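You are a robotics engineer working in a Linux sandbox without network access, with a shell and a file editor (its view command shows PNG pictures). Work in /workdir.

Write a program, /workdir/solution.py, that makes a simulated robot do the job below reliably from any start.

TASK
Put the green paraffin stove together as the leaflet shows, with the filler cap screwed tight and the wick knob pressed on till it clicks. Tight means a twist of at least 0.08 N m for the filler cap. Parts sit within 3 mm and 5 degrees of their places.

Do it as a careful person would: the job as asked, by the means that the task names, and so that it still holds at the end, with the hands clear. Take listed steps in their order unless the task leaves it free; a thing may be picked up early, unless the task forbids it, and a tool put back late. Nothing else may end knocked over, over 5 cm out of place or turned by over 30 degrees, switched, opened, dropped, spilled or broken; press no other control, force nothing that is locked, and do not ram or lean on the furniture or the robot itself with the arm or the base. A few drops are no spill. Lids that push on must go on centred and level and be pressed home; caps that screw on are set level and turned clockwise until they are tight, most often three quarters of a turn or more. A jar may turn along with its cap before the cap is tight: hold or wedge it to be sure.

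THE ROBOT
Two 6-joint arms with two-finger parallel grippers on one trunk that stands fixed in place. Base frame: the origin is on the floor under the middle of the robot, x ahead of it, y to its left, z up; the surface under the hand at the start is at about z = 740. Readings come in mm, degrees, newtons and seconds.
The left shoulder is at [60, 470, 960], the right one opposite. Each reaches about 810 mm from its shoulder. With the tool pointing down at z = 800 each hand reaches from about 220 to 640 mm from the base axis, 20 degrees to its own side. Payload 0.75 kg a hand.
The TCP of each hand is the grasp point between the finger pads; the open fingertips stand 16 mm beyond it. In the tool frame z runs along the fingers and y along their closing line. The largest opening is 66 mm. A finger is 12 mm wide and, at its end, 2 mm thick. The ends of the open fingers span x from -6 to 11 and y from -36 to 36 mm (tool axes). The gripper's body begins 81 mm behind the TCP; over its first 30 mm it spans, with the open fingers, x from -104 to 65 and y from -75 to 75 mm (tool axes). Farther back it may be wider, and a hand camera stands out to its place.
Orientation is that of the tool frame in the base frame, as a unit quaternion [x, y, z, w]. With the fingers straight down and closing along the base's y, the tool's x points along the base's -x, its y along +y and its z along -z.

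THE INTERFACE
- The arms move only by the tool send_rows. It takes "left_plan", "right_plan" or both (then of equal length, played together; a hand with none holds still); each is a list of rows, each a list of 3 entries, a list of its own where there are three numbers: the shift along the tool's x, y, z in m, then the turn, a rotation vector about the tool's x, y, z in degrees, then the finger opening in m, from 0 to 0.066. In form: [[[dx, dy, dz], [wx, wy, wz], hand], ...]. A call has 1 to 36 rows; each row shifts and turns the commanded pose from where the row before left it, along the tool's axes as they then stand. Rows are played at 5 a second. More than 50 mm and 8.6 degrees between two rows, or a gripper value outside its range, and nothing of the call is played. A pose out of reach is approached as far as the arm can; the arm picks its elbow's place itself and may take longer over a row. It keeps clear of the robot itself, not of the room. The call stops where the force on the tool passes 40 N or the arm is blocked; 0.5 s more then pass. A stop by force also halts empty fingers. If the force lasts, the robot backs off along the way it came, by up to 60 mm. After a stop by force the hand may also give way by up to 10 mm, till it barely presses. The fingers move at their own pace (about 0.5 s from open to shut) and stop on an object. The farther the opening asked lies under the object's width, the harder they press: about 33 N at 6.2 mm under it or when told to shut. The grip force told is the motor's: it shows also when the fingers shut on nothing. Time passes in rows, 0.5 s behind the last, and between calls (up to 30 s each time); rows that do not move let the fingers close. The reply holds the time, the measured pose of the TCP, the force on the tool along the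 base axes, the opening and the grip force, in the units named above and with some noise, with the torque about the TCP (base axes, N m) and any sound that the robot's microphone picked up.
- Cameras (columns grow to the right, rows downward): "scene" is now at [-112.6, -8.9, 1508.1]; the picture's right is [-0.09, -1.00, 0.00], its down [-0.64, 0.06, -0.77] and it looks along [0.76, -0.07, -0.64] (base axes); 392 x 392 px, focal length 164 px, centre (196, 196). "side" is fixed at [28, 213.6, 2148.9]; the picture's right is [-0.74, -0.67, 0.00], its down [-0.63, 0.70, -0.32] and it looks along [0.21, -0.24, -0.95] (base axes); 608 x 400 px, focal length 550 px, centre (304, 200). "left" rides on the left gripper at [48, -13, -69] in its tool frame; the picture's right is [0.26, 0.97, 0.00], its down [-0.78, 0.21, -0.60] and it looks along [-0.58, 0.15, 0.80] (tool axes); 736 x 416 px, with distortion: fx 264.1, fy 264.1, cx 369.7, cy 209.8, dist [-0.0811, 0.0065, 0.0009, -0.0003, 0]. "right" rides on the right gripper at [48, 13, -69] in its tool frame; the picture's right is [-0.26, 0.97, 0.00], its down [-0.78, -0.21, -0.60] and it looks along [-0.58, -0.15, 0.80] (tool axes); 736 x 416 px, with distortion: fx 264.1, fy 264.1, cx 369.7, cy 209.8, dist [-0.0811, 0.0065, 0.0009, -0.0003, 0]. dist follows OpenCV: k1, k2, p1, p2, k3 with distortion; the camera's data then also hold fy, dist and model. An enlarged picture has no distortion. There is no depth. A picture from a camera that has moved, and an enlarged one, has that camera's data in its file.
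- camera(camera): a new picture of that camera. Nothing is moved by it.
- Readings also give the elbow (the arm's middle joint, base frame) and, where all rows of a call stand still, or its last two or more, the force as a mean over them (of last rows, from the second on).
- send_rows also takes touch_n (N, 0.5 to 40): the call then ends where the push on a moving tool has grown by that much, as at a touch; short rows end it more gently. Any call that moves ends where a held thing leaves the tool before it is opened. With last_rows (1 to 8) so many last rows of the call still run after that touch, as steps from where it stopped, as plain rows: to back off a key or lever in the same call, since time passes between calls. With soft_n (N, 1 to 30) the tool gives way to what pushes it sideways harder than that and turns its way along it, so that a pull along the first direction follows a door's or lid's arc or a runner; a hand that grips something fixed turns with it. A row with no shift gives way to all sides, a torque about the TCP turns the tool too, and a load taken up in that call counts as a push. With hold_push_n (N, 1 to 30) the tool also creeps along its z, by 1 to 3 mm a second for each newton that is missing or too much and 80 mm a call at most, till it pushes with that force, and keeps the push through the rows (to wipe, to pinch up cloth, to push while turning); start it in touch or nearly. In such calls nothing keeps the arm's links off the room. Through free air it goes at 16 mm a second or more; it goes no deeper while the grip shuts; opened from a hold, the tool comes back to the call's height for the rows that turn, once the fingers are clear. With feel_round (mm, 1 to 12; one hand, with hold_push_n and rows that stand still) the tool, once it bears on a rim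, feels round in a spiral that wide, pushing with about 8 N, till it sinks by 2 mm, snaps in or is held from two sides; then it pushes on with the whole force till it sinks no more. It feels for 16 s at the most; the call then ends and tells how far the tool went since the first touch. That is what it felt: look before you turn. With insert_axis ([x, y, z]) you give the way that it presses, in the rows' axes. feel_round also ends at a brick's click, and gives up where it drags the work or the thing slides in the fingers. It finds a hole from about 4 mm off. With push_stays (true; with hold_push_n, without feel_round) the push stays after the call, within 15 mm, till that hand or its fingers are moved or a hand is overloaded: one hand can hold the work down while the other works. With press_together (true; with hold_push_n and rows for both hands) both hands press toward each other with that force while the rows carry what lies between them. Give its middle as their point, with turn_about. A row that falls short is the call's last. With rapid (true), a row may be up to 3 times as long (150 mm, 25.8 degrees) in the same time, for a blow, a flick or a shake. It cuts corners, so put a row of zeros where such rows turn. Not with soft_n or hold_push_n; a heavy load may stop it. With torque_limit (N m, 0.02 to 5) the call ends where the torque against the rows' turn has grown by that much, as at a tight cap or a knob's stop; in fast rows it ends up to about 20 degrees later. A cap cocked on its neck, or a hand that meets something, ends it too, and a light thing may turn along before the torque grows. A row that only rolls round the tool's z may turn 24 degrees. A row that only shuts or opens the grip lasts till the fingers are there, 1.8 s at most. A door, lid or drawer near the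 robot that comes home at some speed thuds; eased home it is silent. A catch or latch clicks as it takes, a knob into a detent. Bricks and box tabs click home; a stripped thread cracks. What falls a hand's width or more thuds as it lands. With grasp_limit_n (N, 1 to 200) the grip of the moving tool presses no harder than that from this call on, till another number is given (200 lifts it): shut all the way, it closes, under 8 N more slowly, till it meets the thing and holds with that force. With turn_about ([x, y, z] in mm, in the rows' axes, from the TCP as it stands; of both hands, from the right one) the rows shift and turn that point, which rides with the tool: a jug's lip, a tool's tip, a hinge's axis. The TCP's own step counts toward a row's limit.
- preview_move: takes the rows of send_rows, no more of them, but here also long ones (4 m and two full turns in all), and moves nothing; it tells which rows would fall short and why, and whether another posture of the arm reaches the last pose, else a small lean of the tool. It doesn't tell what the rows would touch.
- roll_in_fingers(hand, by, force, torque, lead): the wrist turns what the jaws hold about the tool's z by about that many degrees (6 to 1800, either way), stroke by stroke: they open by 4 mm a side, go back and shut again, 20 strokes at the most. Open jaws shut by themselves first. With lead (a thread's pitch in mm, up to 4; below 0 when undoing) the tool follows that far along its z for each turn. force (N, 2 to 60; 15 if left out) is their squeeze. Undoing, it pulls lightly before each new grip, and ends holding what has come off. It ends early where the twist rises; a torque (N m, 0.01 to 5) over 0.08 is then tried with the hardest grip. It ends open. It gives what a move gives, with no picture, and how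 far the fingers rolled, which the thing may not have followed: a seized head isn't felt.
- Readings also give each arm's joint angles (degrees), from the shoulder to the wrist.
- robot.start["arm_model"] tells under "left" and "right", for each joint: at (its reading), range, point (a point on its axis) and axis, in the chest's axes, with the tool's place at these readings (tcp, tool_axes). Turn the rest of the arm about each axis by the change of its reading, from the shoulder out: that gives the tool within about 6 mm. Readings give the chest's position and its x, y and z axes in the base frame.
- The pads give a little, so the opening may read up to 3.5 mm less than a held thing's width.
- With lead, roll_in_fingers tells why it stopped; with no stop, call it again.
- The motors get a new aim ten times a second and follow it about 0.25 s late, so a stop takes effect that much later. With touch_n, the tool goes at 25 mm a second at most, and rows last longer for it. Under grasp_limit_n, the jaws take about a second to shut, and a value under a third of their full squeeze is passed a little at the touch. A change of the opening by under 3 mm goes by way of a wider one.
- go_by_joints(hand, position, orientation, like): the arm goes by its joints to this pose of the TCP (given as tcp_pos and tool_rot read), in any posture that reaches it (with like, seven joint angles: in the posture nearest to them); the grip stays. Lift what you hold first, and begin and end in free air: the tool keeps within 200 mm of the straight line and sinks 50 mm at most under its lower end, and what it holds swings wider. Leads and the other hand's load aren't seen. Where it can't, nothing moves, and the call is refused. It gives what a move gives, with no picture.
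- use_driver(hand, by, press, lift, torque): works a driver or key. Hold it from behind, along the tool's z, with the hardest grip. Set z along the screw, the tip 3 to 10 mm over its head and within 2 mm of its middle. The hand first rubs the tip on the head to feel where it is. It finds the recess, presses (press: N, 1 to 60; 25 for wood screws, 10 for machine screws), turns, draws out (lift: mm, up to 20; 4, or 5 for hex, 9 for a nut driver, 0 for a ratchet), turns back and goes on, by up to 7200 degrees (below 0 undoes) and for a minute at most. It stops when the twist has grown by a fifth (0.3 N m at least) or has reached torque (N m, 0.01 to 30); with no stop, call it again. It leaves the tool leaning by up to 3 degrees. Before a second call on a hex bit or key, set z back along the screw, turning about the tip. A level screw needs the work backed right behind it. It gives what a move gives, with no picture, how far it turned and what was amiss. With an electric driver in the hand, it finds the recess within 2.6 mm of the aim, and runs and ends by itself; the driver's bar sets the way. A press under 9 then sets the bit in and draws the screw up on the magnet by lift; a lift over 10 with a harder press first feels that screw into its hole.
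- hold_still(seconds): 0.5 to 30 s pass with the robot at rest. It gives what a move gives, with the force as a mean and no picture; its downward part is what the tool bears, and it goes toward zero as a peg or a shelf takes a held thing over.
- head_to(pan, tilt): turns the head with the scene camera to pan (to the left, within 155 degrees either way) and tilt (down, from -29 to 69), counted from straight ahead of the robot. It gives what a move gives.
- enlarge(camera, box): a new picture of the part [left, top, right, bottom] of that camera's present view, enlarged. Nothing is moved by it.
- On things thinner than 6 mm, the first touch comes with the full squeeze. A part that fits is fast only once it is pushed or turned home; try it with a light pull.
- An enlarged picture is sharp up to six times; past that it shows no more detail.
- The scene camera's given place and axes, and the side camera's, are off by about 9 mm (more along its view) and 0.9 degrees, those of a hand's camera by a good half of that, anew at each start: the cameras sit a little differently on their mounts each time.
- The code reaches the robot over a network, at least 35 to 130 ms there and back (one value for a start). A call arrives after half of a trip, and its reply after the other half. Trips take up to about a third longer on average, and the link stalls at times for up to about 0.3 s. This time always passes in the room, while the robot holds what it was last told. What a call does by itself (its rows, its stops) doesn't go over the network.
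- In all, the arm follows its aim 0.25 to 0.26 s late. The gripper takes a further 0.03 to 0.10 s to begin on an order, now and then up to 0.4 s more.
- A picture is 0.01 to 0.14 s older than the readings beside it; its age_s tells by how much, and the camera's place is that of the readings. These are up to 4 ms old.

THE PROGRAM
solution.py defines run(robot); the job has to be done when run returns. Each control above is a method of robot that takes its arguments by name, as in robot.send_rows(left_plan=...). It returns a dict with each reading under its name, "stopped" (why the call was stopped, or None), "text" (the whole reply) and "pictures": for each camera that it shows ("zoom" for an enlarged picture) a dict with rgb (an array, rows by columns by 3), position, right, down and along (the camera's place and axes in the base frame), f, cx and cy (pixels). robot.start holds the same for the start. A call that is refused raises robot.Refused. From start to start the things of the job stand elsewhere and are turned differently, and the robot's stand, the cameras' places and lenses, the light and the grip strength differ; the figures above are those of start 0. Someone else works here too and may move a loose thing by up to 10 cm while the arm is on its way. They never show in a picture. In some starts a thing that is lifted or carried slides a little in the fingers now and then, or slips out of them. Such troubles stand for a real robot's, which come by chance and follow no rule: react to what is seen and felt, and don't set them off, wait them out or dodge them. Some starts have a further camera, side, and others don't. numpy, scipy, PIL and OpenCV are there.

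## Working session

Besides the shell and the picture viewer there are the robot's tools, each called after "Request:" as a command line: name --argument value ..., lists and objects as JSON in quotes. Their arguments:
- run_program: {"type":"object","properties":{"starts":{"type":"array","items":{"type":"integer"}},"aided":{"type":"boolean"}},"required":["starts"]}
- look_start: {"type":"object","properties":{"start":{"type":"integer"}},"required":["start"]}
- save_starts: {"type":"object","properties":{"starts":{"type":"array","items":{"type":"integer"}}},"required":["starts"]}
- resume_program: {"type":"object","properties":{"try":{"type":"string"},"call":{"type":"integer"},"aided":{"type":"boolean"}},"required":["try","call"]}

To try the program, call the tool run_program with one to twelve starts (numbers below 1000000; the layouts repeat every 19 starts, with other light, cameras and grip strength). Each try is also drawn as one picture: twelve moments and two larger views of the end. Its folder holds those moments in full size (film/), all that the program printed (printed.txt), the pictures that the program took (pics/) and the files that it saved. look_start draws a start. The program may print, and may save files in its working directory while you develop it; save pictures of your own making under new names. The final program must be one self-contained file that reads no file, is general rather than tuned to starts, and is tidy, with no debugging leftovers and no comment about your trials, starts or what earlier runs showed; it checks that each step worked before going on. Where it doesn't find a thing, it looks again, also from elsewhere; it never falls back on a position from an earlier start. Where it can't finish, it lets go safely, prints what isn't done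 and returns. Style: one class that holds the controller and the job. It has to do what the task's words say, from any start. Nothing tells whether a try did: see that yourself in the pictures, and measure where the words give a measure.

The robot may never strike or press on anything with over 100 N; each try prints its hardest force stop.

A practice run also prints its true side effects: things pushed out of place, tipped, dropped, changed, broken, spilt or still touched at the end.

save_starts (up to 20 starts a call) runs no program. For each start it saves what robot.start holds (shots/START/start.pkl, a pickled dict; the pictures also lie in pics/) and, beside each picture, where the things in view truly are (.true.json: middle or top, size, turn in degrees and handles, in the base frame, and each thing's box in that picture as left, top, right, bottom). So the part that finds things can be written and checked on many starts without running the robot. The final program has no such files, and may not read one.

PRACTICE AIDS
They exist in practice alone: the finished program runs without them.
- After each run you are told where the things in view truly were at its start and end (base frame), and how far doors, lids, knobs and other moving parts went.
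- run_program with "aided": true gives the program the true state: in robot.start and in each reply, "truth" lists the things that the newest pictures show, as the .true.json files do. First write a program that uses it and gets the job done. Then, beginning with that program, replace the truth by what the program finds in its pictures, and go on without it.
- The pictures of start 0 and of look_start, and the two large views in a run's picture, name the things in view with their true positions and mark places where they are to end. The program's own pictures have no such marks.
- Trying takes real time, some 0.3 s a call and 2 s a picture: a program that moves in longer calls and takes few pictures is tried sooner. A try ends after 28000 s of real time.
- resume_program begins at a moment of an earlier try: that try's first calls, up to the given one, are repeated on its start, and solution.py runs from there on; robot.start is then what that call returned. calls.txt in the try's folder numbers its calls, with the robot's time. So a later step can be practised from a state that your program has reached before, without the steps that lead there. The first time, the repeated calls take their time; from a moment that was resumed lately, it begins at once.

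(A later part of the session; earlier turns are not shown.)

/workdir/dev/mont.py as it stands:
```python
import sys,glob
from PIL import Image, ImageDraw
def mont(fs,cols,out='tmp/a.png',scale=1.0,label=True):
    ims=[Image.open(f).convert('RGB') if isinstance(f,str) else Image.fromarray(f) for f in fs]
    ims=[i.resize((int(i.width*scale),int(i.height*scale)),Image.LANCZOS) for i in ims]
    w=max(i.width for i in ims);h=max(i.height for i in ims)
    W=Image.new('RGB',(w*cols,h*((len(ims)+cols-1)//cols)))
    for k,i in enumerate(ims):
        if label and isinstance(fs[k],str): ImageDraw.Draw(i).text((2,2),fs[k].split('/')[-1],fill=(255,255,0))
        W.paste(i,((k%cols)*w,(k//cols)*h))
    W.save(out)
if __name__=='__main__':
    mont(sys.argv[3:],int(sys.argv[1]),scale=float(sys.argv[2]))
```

```bash
cd /workdir; sed -n '1,/MARK part2/p' runs/016_start0/log.txt | grep -v "step miss" | cut -c1-230
```

```text
wall 18:31:41
[57 145] cal [420.2  -29.17 751.7 ] [1.1  0.65 1.58 1.85 2.44 0.37 1.05 1.03 0.39 1.25 1.22 1.48 2.89 1.1  0.78 1.33 1.17 1.51 0.57 1.45 1.6  0.6  1.58 1.75]
[57 145] [[ 0.29  0.14  0.5  -0.4   0.21 -1.88 -4.71 -1.03  1.01 -0.58  0.41  0.02 -0.12  1.5   0.16  0.03 -0.45 -0.  ]
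 [-1.48  0.24  0.04  3.88  1.95 -4.07 -2.37 -2.25  6.58  0.25 -0.2   0.51  0.09 -1.49 -0.15  0.05 -0.31 -0.01]]
[57 145] MARK cal real 362
[76 180] LOCATE pot support [522.47 206.98 751.84]
[76 180] LOCATE heat shield [ 550.63 -291.5   751.86]
[76 180] LOCATE wide sleeve [340.2  311.32 751.5 ]
[76 180] LOCATE flame spreader [ 567.38 -147.11  751.79]
[76 180] LOCATE narrow sleeve [348.7  227.23 751.56]
[76 180] LOCATE filler cap [ 275.54 -329.27  751.65]
[76 180] LOCATE wick knob [ 385.55 -376.34  751.67]
[76 180] LOCATE post [ 433.61 -344.83  751.65]
[76 180] LOCATE post [ 323.65 -345.19  751.64]
[76 180] LOCATE post [ 378.62 -344.71  751.66]
[76 180] MARK survey real 454
[76 180] MARK part0 real 454
[76 180] PICK filler cap right (-2.7, 0, 7) 0 0 at [ 275.54 -329.27  751.65]
[79 205] fit CAP pic 79 sup 0.74/73 d [ 0.4   0.73  0.22  0.   -0.02 -0.  ] tilt 0.0
[86 211] fit CAP pic 86 sup 0.70/73 d [-0.01  0.06 -0.29 -0.   -0.02  0.  ] tilt 0.0
[93 217] fit CAP pic 93 sup 0.68/64 d [ 0.37 -0.01 -0.02  0.69 -0.26  0.  ] tilt 0.7
[93 217] picked width 28.4 33.4 grip [ 0.34  0.05 20.96]
[93 217] MARK held0 real 549
[96 229] fit CAP pic 96 sup 0.70/63 d [ 0.08 -0.04  0.07  0.16 -0.2  -0.  ] tilt 0.1
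[97 229] fit TANK pic 97 sup 0.82/233 d [-0.04  0.09  0.17  0.    0.01  0.08] tilt 0.0
[105 236] ENTER True [1.02 0.94 0.36] tilt 0.3
[106 237] SINK from [1.02 0.94 0.36] to [ 0.54  1.04 -0.33] F [-3.2, -6.7, 6.4]
[106 237] ABOVE -0.3252849305029031
[106 237] MARK in0 real 630
[108 239]   bear 3 foot [-80.94   2.7   66.92] F [1.7, 3.0, 7.5]
[109 240]   roll 20 twist 0.074 M [0.24, -0.12, -0.01] F [-2.8, -6.0, 4.8] w 28.8 11.2 foot [-80.72   2.3   66.82]
[110 242]   roll 40 twist 0.079 M [0.05, 0.05, 0.01] F [1.2, 2.6, 7.0] w 28.8 11.2 foot [-80.63   1.97  66.81]
[111 243]   roll 60 twist 0.048 M [0.01, -0.05, 0.01] F [1.6, 4.0, 6.6] w 28.8 11.4 foot [-80.69   1.46  66.52]
[112 244]   roll 80 twist 0.079 M [0.22, -0.16, 0.03] F [-3.4, -5.6, 3.9] w 28.8 11.4 foot [-81.16   1.09  66.42]
[113 246]   roll 100 twist 0.071 M [0.32, -0.29, 0.06] F [-6.4, -11.2, 3.2] w 28.8 11.1 foot [-81.48   0.86  66.25]
[114 247]   roll 120 twist 0.037 M [0.25, -0.21, 0.05] F [-2.4, -3.6, 4.2] w 28.8 11.4 foot [-81.79   0.86  65.97]
[115 248]   roll 140 twist 0.002 M [0.29, -0.03, 0.02] F [-3.7, -7.0, 3.5] w 28.8 11.0 foot [-82.17   0.83  65.86]
[116 250]   roll 160 twist 0.105 M [0.09, -0.1, 0.08] F [-6.2, -8.6, 4.7] w 28.8 11.0 foot [-82.59   0.92  65.7 ]
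[117 251]   roll 180 twist 0.059 M [-0.33, 0.21, 0.02] F [-0.6, -0.9, 7.7] w 28.8 11.4 foot [-83.1    1.38  65.69]
[118 252]   roll 200 twist 0.070 M [-0.22, 0.12, 0.02] F [-4.8, -6.3, 3.5] w 28.8 11.5 foot [-83.29   1.55  65.52]
[119 254]   roll 220 twist 0.049 M [-0.33, 0.26, 0.0] F [5.8, 9.3, 8.6] w 28.8 10.6 foot [-83.22   2.27  64.61]
[120 255]   roll 240 twist 0.029 M [0.33, -0.04, 0.0] F [-4.9, -8.0, 0.6] w 28.4 9.7 foot [-83.12   2.5   64.37]
[121 257]   roll 260 twist 0.041 M [-0.08, 0.17, 0.02] F [-2.2, -3.3, 3.3] w 28.4 9.4 foot [-82.98   2.69  64.28]
[122 258]   roll 280 twist 0.040 M [0.25, 0.05, 0.03] F [-2.6, -2.7, 3.8] w 28.4 9.6 foot [-82.5    2.81  63.98]
[123 259]   roll 300 twist 0.049 M [-0.21, 0.23, -0.03] F [2.7, 6.1, 4.2] w 28.4 9.9 foot [-82.22   2.75  63.88]
[124 261]   roll 320 twist 0.070 M [-0.29, 0.26, 0.01] F [4.3, 9.5, 8.7] w 28.4 9.5 foot [-82.1    2.11  63.9 ]
[128 267] fit CAP pic 128 sup 0.71/73 d [ 2.44  1.77  1.48  0.22 -0.08 -0.  ] tilt 0.2
[128 267] cap at [-81.99   1.52  68.1 ] grip [-2.25  1.8  19.39]
[134 273]   bear 3 foot [-80.89   2.23  68.05] F [-2.3, -6.0, 4.9]
[135 274]   roll 340 twist 0.024 M [-0.01, 0.15, 0.02] F [2.1, 3.0, 8.1] w 29.2 9.1 foot [-80.74   1.79  67.83]
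[136 276]   roll 360 twist 0.066 M [0.13, -0.01, 0.02] F [2.5, 1.9, 6.7] w 29.2 8.4 foot [-81.05   1.31  67.65]
[137 277]   roll 380 twist 0.045 M [0.19, -0.17, 0.09] F [-2.6, -6.9, 5.6] w 29.2 8.7 foot [-81.2    0.9   67.35]
[138 279]   roll 400 twist 0.097 M [0.08, -0.1, 0.03] F [-0.5, -2.0, 6.3] w 29.2 8.3 foot [-81.43   0.89  66.99]
[139 280]   roll 420 twist 0.101 M [0.2, -0.16, 0.05] F [-7.0, -10.8, 4.8] w 29.2 8.2 foot [-81.96   0.66  66.83]
[140 281]   roll 440 twist 0.017 M [-0.29, 0.21, 0.01] F [-1.4, -2.4, 7.5] w 29.2 8.6 foot [-82.31   0.48  66.52]
[141 283]   roll 460 twist 0.004 M [-0.32, 0.26, -0.02] F [1.7, 2.2, 7.0] w 29.2 7.9 foot [-82.83   0.7   66.33]
[142 284]   roll 480 twist 0.006 M [-0.32, 0.23, -0.03] F [3.9, 7.9, 6.7] w 29.2 9.3 foot [-82.94   1.41  65.32]
[143 285]   roll 500 twist 0.035 M [-0.22, 0.18, -0.01] F [3.3, 5.8, 7.2] w 29.2 8.9 foot [-83.26   1.7   65.13]
[144 287]   roll 520 twist -0.014 M [0.24, 0.04, 0.03] F [-4.4, -7.2, 1.4] w 29.2 8.9 foot [-83.45   1.79  65.  ]
[145 288]   roll 540 twist 0.065 M [-0.15, 0.17, 0.03] F [0.4, 0.3, 3.5] w 29.2 9.4 foot [-83.41   2.09  65.13]
[146 290]   roll 560 twist 0.018 M [0.13, 0.04, 0.05] F [-1.2, -1.1, 3.7] w 29.2 8.7 foot [-83.26   2.24  65.02]
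[147 291]   roll 580 twist 0.031 M [0.02, 0.1, 0.02] F [-0.4, -0.8, 4.0] w 29.2 9.2 foot [-83.03   2.19  64.78]
[148 292]   roll 600 twist 0.068 M [0.37, -0.21, 0.01] F [-6.1, -11.2, 0.7] w 29.2 9.0 foot [-83.23   1.51  64.65]
[149 294]   roll 620 twist 0.032 M [-0.24, 0.2, -0.02] F [1.2, 2.5, 4.4] w 29.2 8.9 foot [-83.     1.19  64.51]
[153 300] fit CAP pic 153 sup 0.77/73 d [ 1.78  1.82 -0.37  0.02  0.05  0.  ] tilt 0.1
[153 300] cap at [-83.27   0.67  66.03] grip [-1.91  1.7  21.15]
[162 308]   bear 3 foot [-82.72   0.86  65.56] F [1.6, 4.5, 7.8]
[163 309]   roll 640 twist 0.069 M [-0.03, 0.12, -0.01] F [3.1, 5.3, 7.4] w 29.2 9.8 foot [-82.68   0.55  65.36]
[164 311]   roll 660 twist 0.090 M [0.09, 0.01, 0.02] F [2.1, 5.3, 7.4] w 29.2 9.2 foot [-82.81   0.49  65.17]
[165 312]   roll 680 twist 0.069 M [-0.28, 0.18, 0.04] F [4.9, 8.1, 8.3] w 29.2 9.7 foot [-82.86   0.41  64.86]
[166 313]   roll 700 twist 0.104 M [0.3, -0.23, 0.09] F [-3.0, -5.2, 3.7] w 29.2 9.2 foot [-82.92   0.41  64.78]
[167 315]   roll 720 twist 0.089 M [0.34, -0.29, 0.07] F [-5.4, -7.5, 2.8] w 29.2 9.7 foot [-83.02   0.37  64.58]
[168 316]   roll 740 twist 0.055 M [0.05, -0.06, 0.03] F [0.6, -0.2, 5.6] w 29.2 9.5 foot [-83.23   0.39  64.4 ]
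[169 317]   roll 760 twist 0.089 M [0.3, -0.29, 0.08] F [-6.3, -7.4, 2.5] w 29.2 9.1 foot [-83.28   0.3   64.2 ]
[170 319]   roll 780 twist 0.053 M [0.04, 0.11, -0.04] F [0.6, 1.9, 3.9] w 29.2 9.8 foot [-83.45   0.49  63.5 ]
[171 320]   roll 800 twist 0.075 M [0.21, -0.18, 0.05] F [-4.8, -6.4, 2.4] w 29.2 8.9 foot [-83.53   0.52  63.4 ]
[172 322]   roll 820 twist 0.081 M [0.25, -0.21, 0.08] F [-6.5, -8.5, 2.7] w 29.2 9.9 foot [-83.61   0.61  63.22]
[173 323]   roll 840 twist 0.022 M [-0.3, 0.29, -0.02] F [3.8, 8.3, 8.1] w 29.2 9.5 foot [-83.61   0.56  63.12]
[174 324]   roll 860 twist 0.070 M [0.31, -0.24, 0.06] F [-4.4, -8.3, 1.4] w 29.2 9.6 foot [-83.5    0.51  63.  ]
[175 326]   roll 880 twist 0.086 M [0.37, -0.22, 0.06] F [-3.5, -6.3, 1.0] w 29.2 9.5 foot [-83.4    0.4   62.61]
[176 327]   roll 900 twist 0.032 M [-0.2, 0.23, -0.03] F [2.6, 5.6, 5.3] w 29.2 9.3 foot [-83.32   0.19  62.51]
[177 328]   roll 920 twist 0.047 M [-0.19, 0.19, -0.06] F [3.2, 6.5, 4.8] w 29.2 9.1 foot [-83.28  -0.14  62.32]
[181 334] fit CAP pic 181 sup 0.81/73 d [ 2.41  0.41 -0.87  0.01  0.05  0.  ] tilt 0.3
[181 334] cap at [-83.73  -0.04  64.2 ] grip [-2.79  0.51 21.72]
[192 344]   bear 3 foot [-83.85  -0.4   63.14] F [-0.7, -1.8, 6.9]
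[193 346]   roll 940 twist 0.021 M [-0.18, 0.21, 0.0] F [2.5, 2.8, 6.2] w 29.2 9.4 foot [-84.26  -0.34  63.03]
[194 347]   roll 960 twist 0.057 M [-0.22, 0.2, -0.01] F [0.9, 1.3, 5.9] w 29.2 9.2 foot [-84.46  -0.1   62.91]
[195 348]   roll 980 twist 0.124 M [0.0, -0.08, 0.08] F [2.4, 2.1, 5.9] w 29.2 8.9 foot [-84.58   0.17  62.83]
[196 350]   roll 1000 twist 0.060 M [-0.23, 0.23, -0.01] F [5.5, 8.0, 7.8] w 29.2 9.3 foot [-84.47   0.46  62.61]
[197 351]   roll 1020 twist 0.047 M [-0.28, 0.19, -0.04] F [6.8, 8.7, 8.0] w 29.2 9.5 foot [-84.63   0.78  62.4 ]
[198 352]   roll 1040 twist 0.064 M [0.2, -0.29, 0.07] F [0.0, -3.5, 0.3] w 29.2 9.2 foot [-84.55   0.84  62.22]
[199 354]   roll 1060 twist 0.120 M [0.02, -0.1, 0.1] F [1.5, 2.1, 3.2] w 29.2 9.2 foot [-84.27   0.9   62.14]
[200 355]   roll 1080 twist 0.127 M [0.15, -0.15, 0.2] F [-0.7, -3.1, 4.0] w 29.5 10.3 foot [-84.81   0.07  62.17]
[201 356]   roll 1100 twist 0.128 M [0.33, -0.13, 0.13] F [-4.4, -9.2, 2.4] w 29.2 8.9 foot [-85.58   0.1   61.42]
[202 358]   roll 1120 twist 0.076 M [-0.28, 0.14, 0.03] F [3.9, 7.8, 5.9] w 28.8 7.3 foot [-87.61   0.71  60.02]
[203 360]   roll 1140 twist 0.056 M [0.29, -0.2, 0.11] F [-8.4, -9.6, 1.2] w 26.6 8.7 foot [-91.74   3.56  59.69]
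[204 361]   roll 1160 twist 0.148 M [-0.15, 0.29, 0.13] F [-0.3, 7.6, 1.5] w 23.4 9.4 foot [-93.5    8.23  60.79]
[205 363]   roll 1180 twist 0.273 M [-0.27, 0.22, 0.13] F [1.5, 12.6, 2.7] w 18.0 5.7 foot [-93.23  12.23  63.01]
[206 364]   rest twist 0.12618024355973556 [0.49, -0.02, 0.13]
[215 373] fit CAP pic 215 sup 0.70/73 d [ 4.54  2.01  2.06 -0.73 -0.21 -0.  ] tilt 0.6
[216 373] fit TANK pic 216 sup 0.82/309 d [-0.91 -0.51  0.02 -0.03  0.01  0.81] tilt 0.0
[216 373] final [-0.57 -1.39 -6.29]
[216 373] MARK part1 real 1256
[216 373] PICK wick knob right (0, 0, 10) 15 96 at [ 385.55 -376.34  751.67]
[219 384] fit KNOB pic 219 sup 0.63/72 d [ 0.34 -0.01  0.38  0.01 -0.03 -0.  ] tilt 0.0
[226 391] fit KNOB pic 226 sup 0.63/73 d [ 0.09 -0.06 -0.22  0.04 -0.03  0.  ] tilt 0.1
[240 404] fit KNOB pic 240 sup 0.62/64 d [0.11 0.01 0.99 0.19 0.15 0.  ] tilt 0.4
[240 404] picked width 23.0 32.9 grip [ 4.44 -0.06 21.56]
[240 404] MARK held1 real 1347
[242 411] fit KNOB pic 242 sup 0.66/64 d [-0.03 -0.26  0.16  0.05 -0.32 -0.  ] tilt 0.7
[243 411] fit TANK pic 243 sup 0.81/299 d [-0.31 -0.1  -0.16  0.01 -0.01 -0.02] tilt 0.0
[256 421] ENTER True [-0.47 -1.26 11.34] tilt 0.4
[259 424] SINK from [-0.47 -1.26 11.34] to [0.46 0.03 1.69] F [-1.1, -0.4, 8.5]
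[259 424] ABOVE 1.6915840173230663
[259 424] MARK in1 real 1432
[260 425]   bear 4 foot [ 42.19 -71.93  66.59] F [1.6, 0.3, 11.8]
[261 426]   bear 4 foot [ 42.06 -72.02  66.61] F [-2.3, -2.2, 10.7]
[262 428]   bear 4 foot [ 42.01 -72.07  66.48] F [0.7, 0.2, 13.6]
[263 429]   bear 4 foot [ 41.79 -72.12  66.47] F [15.5, 14.5, 20.5]
[264 430]   bear 4 foot [ 41.2  -72.79  65.13] F [9.6, 9.0, 19.4]
[265 431]   bear 4 foot [ 40.74 -73.26  64.66] F [10.3, 10.1, 21.1]
[266 432]   bear 4 foot [ 35.18 -78.98  55.7 ] F [4.6, 3.4, 26.5]
[267 433]   bear 4 foot [ 34.78 -79.46  55.67] F [13.4, 12.7, 30.1]
[269 435] TROUBLE the right arm was stopped: stopped in row 3 (right hand): the force on the tool passed its limit at 40 N (the readings are from after the stop); the commanded pose is now the measured one
[269 435] giving up on it
[271 438] FAILED the right arm was stopped: stopped in row 5 (right hand): the held thing left the tool; the commanded pose is now the measured one
[271 438] MARK part2 real 1488
```

```bash
cd /workdir; sed -n '/MARK part0/,/MARK part2/p' runs/016_start12/log.txt | grep -v "step miss" | cut -c1-230
```

```text
[76 176] MARK part0 real 438
[76 176] PICK filler cap right (-2.7, 0, 7) 25 12 at [ 448.81 -150.35  751.82]
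[79 199] fit CAP pic 79 sup 0.79/75 d [ 0.03  0.12  0.26 -0.   -0.02 -0.  ] tilt 0.0
[86 206] fit CAP pic 86 sup 0.75/75 d [-0.39  0.09 -0.25 -0.01  0.07 -0.  ] tilt 0.1
[91 211] fit CAP pic 91 sup 0.75/62 d [ 0.61  0.21  0.83  0.03 -0.17 -0.  ] tilt 0.3
[91 211] picked width 28.8 33.5 grip [ 2.44  0.04 21.62]
[91 211] MARK held0 real 526
[91 211] RELAY [346.65 129.52 751.91]
[93 218] fit CAP pic 93 sup 0.81/64 d [ 0.02 -0.05 -0.07 -0.1  -0.12  0.  ] tilt 0.2
[97 222] SINK from [-0.55 -0.81  0.73] to [ 0.37 -0.68  0.94] F [-2.4, -3.4, 3.8]
[103 229] PICK filler cap left (-2.7, 0, 7) 0 336 at [347.02 128.83 752.86]
[106 240] fit CAP pic 106 sup 0.67/73 d [ 2.5  -0.76 -0.24  0.07 -0.07  0.  ] tilt 0.3
[113 246] fit CAP pic 113 sup 0.70/74 d [ 0.28  0.1  -0.3  -0.01 -0.02  0.  ] tilt 0.3
[121 253] fit CAP pic 121 sup 0.72/63 d [-0.3   0.13 -0.09 -0.1  -0.25  0.  ] tilt 0.6
[121 253] picked width 28.8 33.1 grip [ 0.5  -0.01 20.71]
[121 253] MARK held0 real 650
[123 260] fit CAP pic 123 sup 0.70/63 d [-0.01 -0.04  0.06  0.18 -0.18 -0.  ] tilt 0.1
[124 260] fit TANK pic 124 sup 0.71/214 d [ 0.26 -0.24 -0.49  0.06  0.01 -0.04] tilt 0.1
[132 267] ENTER True [-0.13 -0.8   1.02] tilt 0.3
[133 268] SINK from [-0.13 -0.8   1.02] to [-0.37 -0.89 -0.06] F [-0.4, -0.6, 5.7]
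[133 268] ABOVE -0.0645021965142405
[133 268] MARK in0 real 702
[135 270]   bear 3 foot [-81.61   0.13  67.14] F [-8.6, 11.7, 2.7]
[136 272]   roll 20 twist 0.078 M [0.29, 0.15, 0.02] F [7.9, -10.4, 8.6] w 29.3 11.6 foot [-81.81   0.35  66.13]
[137 273]   roll 40 twist 0.097 M [0.19, 0.23, 0.06] F [8.8, -11.1, 8.2] w 29.4 11.6 foot [-81.81   0.49  65.34]
[138 275]   roll 60 twist 0.047 M [-0.12, -0.15, 0.04] F [-1.7, 3.3, 1.7] w 28.6 9.6 foot [-82.22   0.97  64.86]
[139 276]   roll 80 twist 0.046 M [-0.27, -0.2, -0.02] F [-6.7, 7.1, 1.3] w 28.6 8.4 foot [-82.23   1.08  64.46]
[140 278]   roll 100 twist 0.047 M [-0.27, -0.26, 0.01] F [-3.1, 3.4, 3.3] w 28.6 9.8 foot [-82.16   1.1   64.35]
[141 279]   roll 120 twist 0.071 M [-0.21, -0.23, 0.03] F [-1.8, 1.7, 2.6] w 28.6 8.9 foot [-82.21   1.21  64.24]
[142 280]   roll 140 twist 0.036 M [-0.34, -0.21, 0.01] F [-4.5, 5.5, 0.6] w 28.6 9.5 foot [-82.93   1.66  62.26]
[143 282]   roll 160 twist 0.105 M [-0.42, -0.05, 0.06] F [-5.3, 6.8, 0.5] w 28.6 9.5 foot [-83.27   2.99  62.38]
[144 283]   roll 180 twist 0.076 M [-0.41, -0.08, 0.05] F [-4.5, 7.2, 0.1] w 28.6 9.4 foot [-83.     3.13  62.28]
[145 285]   roll 200 twist 0.066 M [-0.12, -0.21, 0.01] F [-3.2, 3.7, 1.2] w 28.6 9.5 foot [-82.72   3.22  62.17]
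[146 286]   roll 220 twist 0.086 M [0.23, 0.23, 0.03] F [9.0, -11.1, 7.8] w 28.6 8.9 foot [-82.34   3.11  61.97]
[147 288]   roll 240 twist 0.043 M [-0.16, -0.17, 0.01] F [-0.6, 1.3, 3.6] w 28.6 9.0 foot [-82.02   2.69  61.87]
[148 289]   roll 260 twist 0.090 M [-0.13, -0.14, 0.03] F [-4.8, 8.5, 0.4] w 28.6 9.5 foot [-81.98   2.6   61.86]
[149 290]   roll 280 twist 0.025 M [-0.06, -0.17, 0.05] F [-0.8, 1.1, 2.8] w 28.6 8.9 foot [-81.78   2.29  61.67]
[150 292]   roll 300 twist 0.071 M [0.21, 0.24, 0.08] F [6.4, -10.0, 5.2] w 28.6 9.1 foot [-81.74   2.03  61.56]
[151 293]   roll 320 twist 0.128 M [-0.18, 0.02, 0.08] F [-4.2, 5.8, 0.6] w 28.6 9.0 foot [-81.89   1.8   61.56]
[155 299] fit CAP pic 155 sup 0.78/74 d [ 2.35 -0.05  3.41  0.1   0.07  0.  ] tilt 0.3
[155 299] cap at [-82.5    1.83  67.34] grip [-1.65  0.88 17.22]
[166 310]   bear 3 foot [-83.82   3.21  67.29] F [5.5, -8.1, 8.3]
[167 312]   roll 340 twist 0.050 M [-0.21, -0.22, 0.03] F [-4.8, 6.1, 5.1] w 29.0 8.6 foot [-83.3    3.45  66.11]
[168 313]   roll 360 twist 0.053 M [0.24, 0.11, 0.05] F [3.4, -6.3, 4.5] w 29.3 8.9 foot [-82.95   3.93  64.  ]
[169 314]   roll 380 twist 0.084 M [0.12, 0.21, 0.07] F [7.6, -12.6, 5.0] w 28.8 8.1 foot [-82.39   4.03  62.61]
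[170 316]   roll 400 twist 0.006 M [-0.23, -0.29, 0.04] F [-1.4, 1.3, 1.0] w 28.6 9.0 foot [-82.17   3.7   62.  ]
[171 318]   roll 420 twist 0.082 M [0.0, -0.07, 0.02] F [1.4, -2.8, 1.2] w 28.6 9.2 foot [-82.18   3.54  61.9 ]
[172 319]   roll 440 twist 0.041 M [0.04, -0.1, 0.01] F [1.7, -3.7, 2.3] w 28.6 9.4 foot [-81.88   3.45  61.8 ]
[173 320]   roll 460 twist 0.073 M [-0.24, -0.15, 0.02] F [1.8, -3.1, 2.8] w 28.6 9.4 foot [-81.77   3.18  61.4 ]
[174 322]   roll 480 twist 0.070 M [-0.32, -0.3, 0.03] F [-5.5, 6.2, 0.4] w 28.6 8.7 foot [-81.8    2.94  61.41]
[175 323]   roll 500 twist 0.059 M [-0.28, -0.24, 0.02] F [-3.6, 2.6, 0.0] w 28.6 9.4 foot [-82.03   2.65  61.31]
[176 325]   roll 520 twist 0.120 M [0.16, 0.21, 0.05] F [6.1, -10.1, 4.5] w 28.6 9.1 foot [-82.06   2.39  61.2 ]
[177 326]   roll 540 twist 0.112 M [0.12, 0.21, 0.08] F [6.0, -9.9, 3.7] w 28.6 8.9 foot [-82.27   2.04  61.11]
[178 328]   roll 560 twist 0.040 M [-0.32, -0.28, 0.05] F [-8.6, 10.7, -0.1] w 28.6 9.1 foot [-82.6    1.89  61.01]
[179 329]   roll 580 twist 0.130 M [0.08, -0.01, 0.03] F [-1.3, -1.1, 1.6] w 28.6 9.8 foot [-82.96   1.82  60.91]
[180 330]   roll 600 twist 0.076 M [-0.11, -0.03, 0.1] F [-1.6, 1.9, 1.5] w 28.6 8.9 foot [-83.3    1.76  60.82]
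[181 332]   roll 620 twist 0.120 M [0.09, -0.01, -0.01] F [4.9, -5.6, 3.8] w 28.6 8.8 foot [-83.61   2.02  60.7 ]
[185 338] fit CAP pic 185 sup 0.65/74 d [ 0.76 -1.42  4.52  0.07  0.21 -0.  ] tilt 0.6
[185 338] cap at [-82.88   2.71  65.24] grip [-1.15  0.13 16.4 ]
[196 349]   bear 3 foot [-82.63   1.74  63.83] F [-8.3, 12.0, 1.7]
[197 350]   roll 640 twist 0.036 M [-0.28, -0.28, 0.03] F [-9.1, 11.7, 0.7] w 29.0 8.2 foot [-83.07   1.62  63.74]
[198 352]   roll 660 twist 0.063 M [-0.29, -0.22, 0.04] F [-9.9, 15.0, 3.2] w 29.0 8.8 foot [-83.52   1.83  63.55]
[199 353]   roll 680 twist 0.034 M [-0.07, -0.02, 0.03] F [-0.5, 1.3, 3.5] w 28.6 9.8 foot [-84.07   1.75  61.75]
[200 355]   roll 700 twist 0.036 M [0.23, 0.09, 0.03] F [5.8, -9.6, 5.3] w 28.6 10.2 foot [-84.29   2.11  61.57]
[201 356]   roll 720 twist 0.026 M [0.25, 0.06, 0.02] F [5.6, -8.1, 5.4] w 28.6 9.2 foot [-84.37   2.74  61.16]
[202 357]   roll 740 twist 0.085 M [0.11, 0.04, 0.05] F [2.1, -3.5, 4.9] w 28.6 9.3 foot [-84.42   3.09  61.06]
[203 359]   roll 760 twist 0.080 M [-0.03, -0.11, 0.0] F [1.6, -1.4, 4.4] w 28.6 9.3 foot [-84.18   3.55  60.86]
[204 360]   roll 780 twist 0.095 M [-0.07, 0.03, 0.06] F [-3.1, 4.6, 2.0] w 28.6 10.1 foot [-84.     3.95  60.67]
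[205 362]   roll 800 twist 0.045 M [-0.23, -0.38, 0.0] F [-9.4, 12.8, -0.3] w 28.6 8.9 foot [-83.52   4.22  60.37]
[206 363]   roll 820 twist 0.102 M [0.14, 0.12, 0.08] F [0.4, -0.3, 3.1] w 28.6 9.5 foot [-83.     4.34  60.28]
[207 364]   roll 840 twist 0.022 M [-0.3, -0.35, 0.01] F [-10.7, 14.1, 0.5] w 28.6 9.6 foot [-82.57   4.2   60.17]
[208 366]   roll 860 twist 0.061 M [0.2, 0.02, 0.05] F [2.4, -3.0, 3.0] w 28.6 9.6 foot [-82.32   4.11  60.16]
[209 367]   roll 880 twist 0.078 M [0.22, 0.27, 0.08] F [6.9, -9.6, 7.7] w 28.6 9.9 foot [-81.91   3.63  59.85]
[210 369]   roll 900 twist 0.055 M [0.24, 0.08, 0.05] F [9.7, -11.8, 6.1] w 28.6 8.7 foot [-81.9    3.31  59.65]
[211 370]   roll 920 twist 0.046 M [0.24, 0.05, 0.07] F [9.1, -12.6, 5.7] w 28.6 9.0 foot [-81.89   2.6   59.63]
[215 376] fit CAP pic 215 sup 0.80/74 d [ 1.63  0.34  4.03  0.02  0.11 -0.  ] tilt 0.3
[215 376] cap at [-82.94   2.43  63.82] grip [-0.77  0.58 16.29]
[218 380]   bear 3 foot [-82.74   3.15  63.85] F [-9.8, 13.0, 4.2]
[219 382]   roll 940 twist 0.059 M [0.18, 0.13, 0.09] F [2.3, -2.6, 6.9] w 29.1 9.2 foot [-82.71   3.    63.74]
[220 383]   roll 960 twist 0.019 M [0.19, 0.09, 0.02] F [2.5, -3.8, 6.7] w 29.1 9.1 foot [-82.7    2.82  63.54]
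[221 384]   roll 980 twist 0.044 M [0.22, 0.15, 0.04] F [6.0, -8.3, 7.6] w 29.1 8.6 foot [-82.81   2.74  63.34]
[222 386]   roll 1000 twist 0.073 M [0.19, 0.15, 0.07] F [1.3, 0.1, 5.5] w 29.1 8.8 foot [-82.96   2.65  63.23]
[223 387]   roll 1020 twist 0.055 M [0.25, 0.13, 0.02] F [6.7, -8.8, 6.3] w 29.1 8.8 foot [-83.11   2.58  63.03]
[224 389]   roll 1040 twist 0.073 M [0.23, 0.17, 0.04] F [5.5, -9.0, 8.1] w 29.1 9.1 foot [-83.48   2.57  62.92]
[225 390]   roll 1060 twist 0.088 M [0.24, 0.14, 0.03] F [5.4, -8.2, 8.3] w 29.1 9.2 foot [-83.57   2.64  62.72]
[226 391]   roll 1080 twist 0.141 M [-0.04, -0.07, 0.11] F [1.7, -3.0, 5.9] w 29.3 9.4 foot [-84.2    3.59  62.35]
[227 393]   roll 1100 twist 0.186 M [-0.09, -0.16, 0.18] F [-3.7, 4.7, 4.4] w 29.5 10.7 foot [-83.79   5.46  62.29]
[228 394]   rest twist 0.11562087875272618 [0.13, -0.01, 0.1]
[238 404] fit CAP pic 238 sup 0.68/74 d [ 3.21 -0.4   3.06  0.21 -0.69  0.  ] tilt 1.0
[239 404] fit TANK pic 239 sup 0.79/416 d [-1.2   0.65 -0.07  0.03 -0.05 -1.33] tilt 0.1
[239 404] final [-0.63 -1.04 -6.47]
[239 404] MARK part1 real 1310
[239 404] PICK wick knob right (0, 0, 10) 15 264 at [ 437.49 -255.07  751.89]
[242 415] fit KNOB pic 242 sup 0.64/73 d [-0.65  1.74  0.61 -0.09 -0.   -0.  ] tilt 0.1
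[249 422] fit KNOB pic 249 sup 0.60/72 d [ 0.15  0.37 -0.32 -0.03  0.02 -0.  ] tilt 0.1
[261 433] fit KNOB pic 261 sup 0.57/64 d [ 0.08 -0.55  1.11 -0.12  0.06 -0.  ] tilt 0.5
[261 433] picked width 23.0 33.1 grip [ 3.56  0.13 23.07]
[261 433] MARK held1 real 1391
[264 443] fit KNOB pic 264 sup 0.56/64 d [ 0.    0.09 -0.    0.01  0.05 -0.  ] tilt 0.3
[265 443] fit TANK pic 265 sup 0.83/338 d [-0.78  0.3  -0.19 -0.02  0.05  0.03] tilt 0.1
[279 454] ENTER True [-0.13 -0.07 11.91] tilt 0.3
[280 456] SINK from [-0.13 -0.07 11.91] to [-0.    0.25 11.53] F [-0.7, 0.5, 8.6]
[280 456] ABOVE 11.527658782432468
[280 456] MARK in1 real 1470
[281 457]   bear 4 foot [ 39.61 -73.02  70.01] F [0.9, 2.1, 4.1]
[282 458]   bear 4 foot [ 39.53 -74.43  66.57] F [-3.8, -1.8, 3.9]
[283 459]   bear 4 foot [ 39.61 -74.47  66.46] F [12.2, 12.2, 12.6]
[284 461]   bear 4 foot [ 39.5  -74.66  66.45] F [21.8, 21.3, 15.1]
[285 462]   bear 4 foot [ 39.07 -75.47  66.02] F [17.3, 17.5, 14.7]
[287 464] TROUBLE the right arm was stopped: stopped in row 3 (right hand): the held thing left the tool; the commanded pose is now the measured one
[287 464] giving up on it
[288 466] RELAY [341.92 -86.14 751.91]
[289 471] FAILED the wick knob isn't in the fingers
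[289 471] MARK part2 real 1528
```

```bash
cd /workdir; grep -h TEXT runs/016_*/log.txt | cut -c1-300 | head; ls runs/016_start12/o*KNOB* | head -20; ls runs/016_start0/o*KNOB* | head -8;  ls tmp/*.png | head -40
```

```text
runs/016_start12/o0242_KNOB.jpg
runs/016_start12/o0249_KNOB.jpg
runs/016_start12/o0261_KNOB.jpg
runs/016_start12/o0264_KNOB.jpg
runs/016_start0/o0219_KNOB.jpg
runs/016_start0/o0226_KNOB.jpg
runs/016_start0/o0240_KNOB.jpg
runs/016_start0/o0242_KNOB.jpg
tmp/a.png
tmp/b.png
tmp/c.png
```

```bash
cd /workdir; ls runs/016_start12/pics | tail -24 | tr '\n' ' '; python3 dev/mont.py 2 1 runs/016_start12/o0249_KNOB.jpg runs/016_start12/o0264_KNOB.jpg runs/016_start12/o0265_TANK.jpg runs/016_start0/o0242_KNOB.jpg runs/016_start0/o0243_TANK.jpg runs/016_start0/o0215_CAP.jpg; ls runs/00*/pics/*.png | wc -l; grep -l enlarge dev/*.py
```

```text
149_zoom.json 149_zoom.png 150_zoom.json 150_zoom.png 184_zoom.json 184_zoom.png 216_zoom.json 216_zoom.png 248_zoom.json 248_zoom.png 273_zoom.json 273_zoom.png 274_zoom.json 274_zoom.png 277_zoom.json 277_zoom.png 284_zoom.json 284_zoom.png 297_zoom.json 297_zoom.png 300_zoom.json 300_zoom.png 301_zoom.json 301_zoom.png 408
dev/base.py
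dev/cal1.py
dev/cal2.py
```

View /workdir/tmp/a.png

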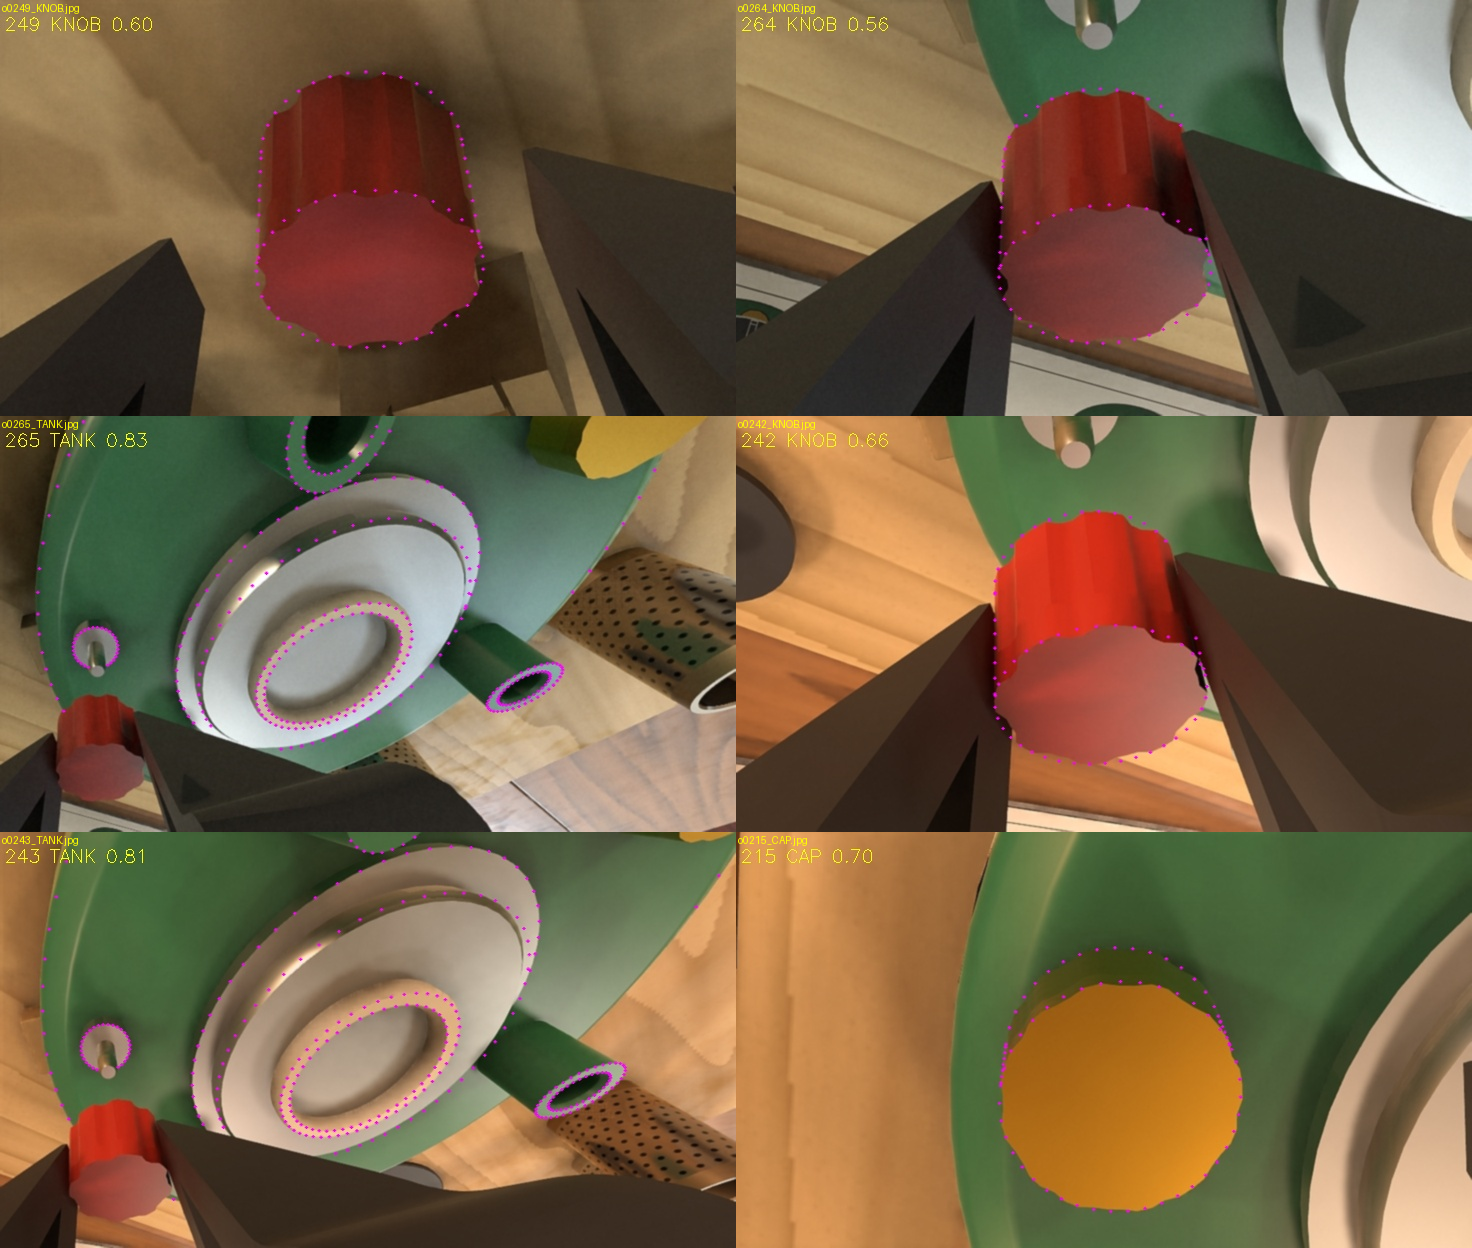

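```bash
cd /workdir; sed -n '/MARK part2/,$p' runs/016_start0/log.txt | grep -v "step miss" | cut -c1-160 | head -20; ls runs/016_start0/pics/*.png | tail -8; python3 dev/mont.py 2 1 $(ls runs/016_start0/pics/*.png | tail -4) $(ls runs/016_start0/film/* | tail -2); grep -rn "sound\|click" runs/*/printed.txt runs/*/log.txt | head -5
```

```text
[271 438] MARK part2 real 1488
[272 440] TROUBLE the wick knob isn't in the fingers
[272 440] giving up on it
[273 442] RELAY [288.04  84.85 751.7 ]
[274 446] FAILED the wick knob isn't in the fingers
[274 446] MARK part3 real 1505
[275 451] TROUBLE the wick knob isn't in the fingers
[275 451] giving up on it
[276 452] RELAY [288.04  84.85 751.7 ]
[277 456] FAILED the wick knob isn't in the fingers
[277 456] MARK part4 real 1530
[278 460] TROUBLE the wick knob isn't in the fingers
[278 460] giving up on it
[279 462] RELAY [288.04  84.85 751.7 ]
[280 466] FAILED the wick knob isn't in the fingers
[280 466] MARK part5 real 1553
[280 466] TROUBLE the wick knob can't be set down as it is held
[280 466] giving up on it
[281 467] RELAY [288.04  84.85 751.7 ]
[282 469] FAILED the wick knob isn't in the fingers
runs/016_start0/pics/211_zoom.png
runs/016_start0/pics/247_zoom.png
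runs/016_start0/pics/248_zoom.png
runs/016_start0/pics/251_zoom.png
runs/016_start0/pics/258_zoom.png
runs/016_start0/pics/273_zoom.png
runs/016_start0/pics/275_zoom.png
runs/016_start0/pics/276_zoom.png
```

View /workdir/runs/016_start0/film.png

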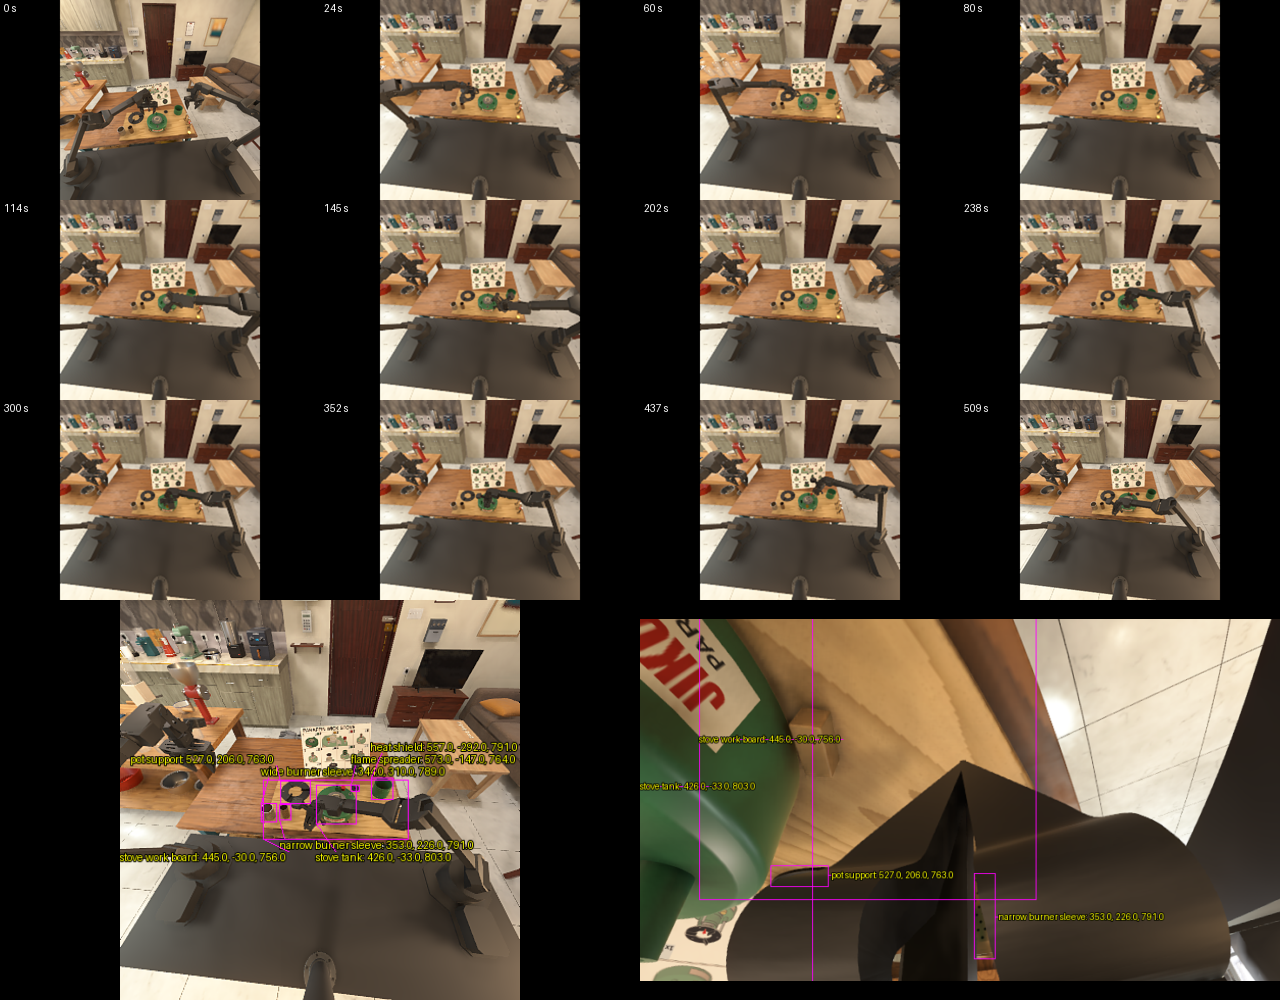

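```bash
cd /workdir; ls runs/002_start3/pics runs/003_start3/pics | head -80 | tr '\n' ' '; python3 dev/mont.py 4 0.5 $(ls runs/002_start3/pics/*.png | head -24)
```

```text
runs/002_start3/pics: 000_left.json 000_left.png 000_right.json 000_right.png 000_scene.json 000_scene.png 000_side.json 000_side.png 001_zoom.json 001_zoom.png 002_zoom.json 002_zoom.png 003_zoom.json 003_zoom.png 004_zoom.json 004_zoom.png 005_zoom.json 005_zoom.png 006_zoom.json 006_zoom.png 007_zoom.json 007_zoom.png  runs/003_start3/pics: 000_left.json 000_left.png 000_right.json 000_right.png 000_scene.json 000_scene.png 000_side.json 000_side.png 002_left.json 002_left.png 007_left.json 007_left.png 008_zoom.json 008_zoom.png 011_left.json 011_left.png 015_left.json 015_left.png 019_left.json 019_left.png 022_left.json 022_left.png 
```

View /workdir/tmp/a.png

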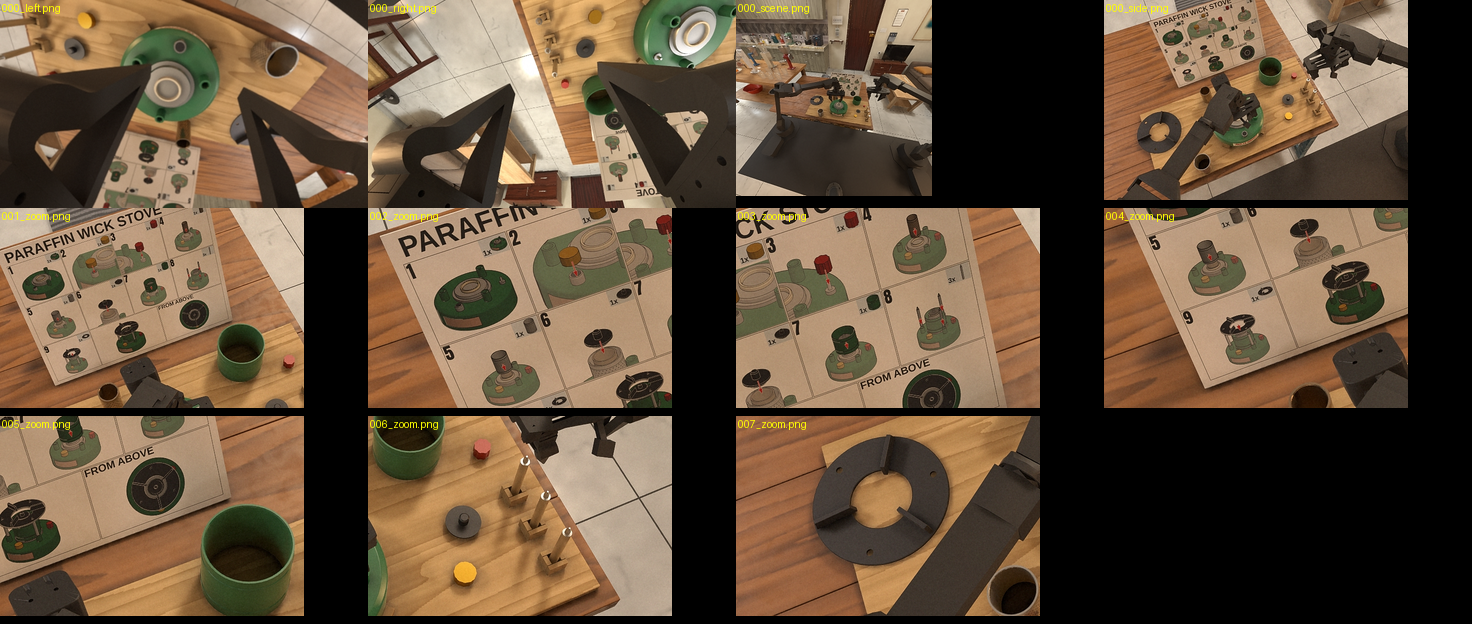

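```bash
cd /workdir; python3 dev/mont.py 2 1.3 runs/002_start3/pics/00[2-5]_zoom.png
```

```text
(no output)
```

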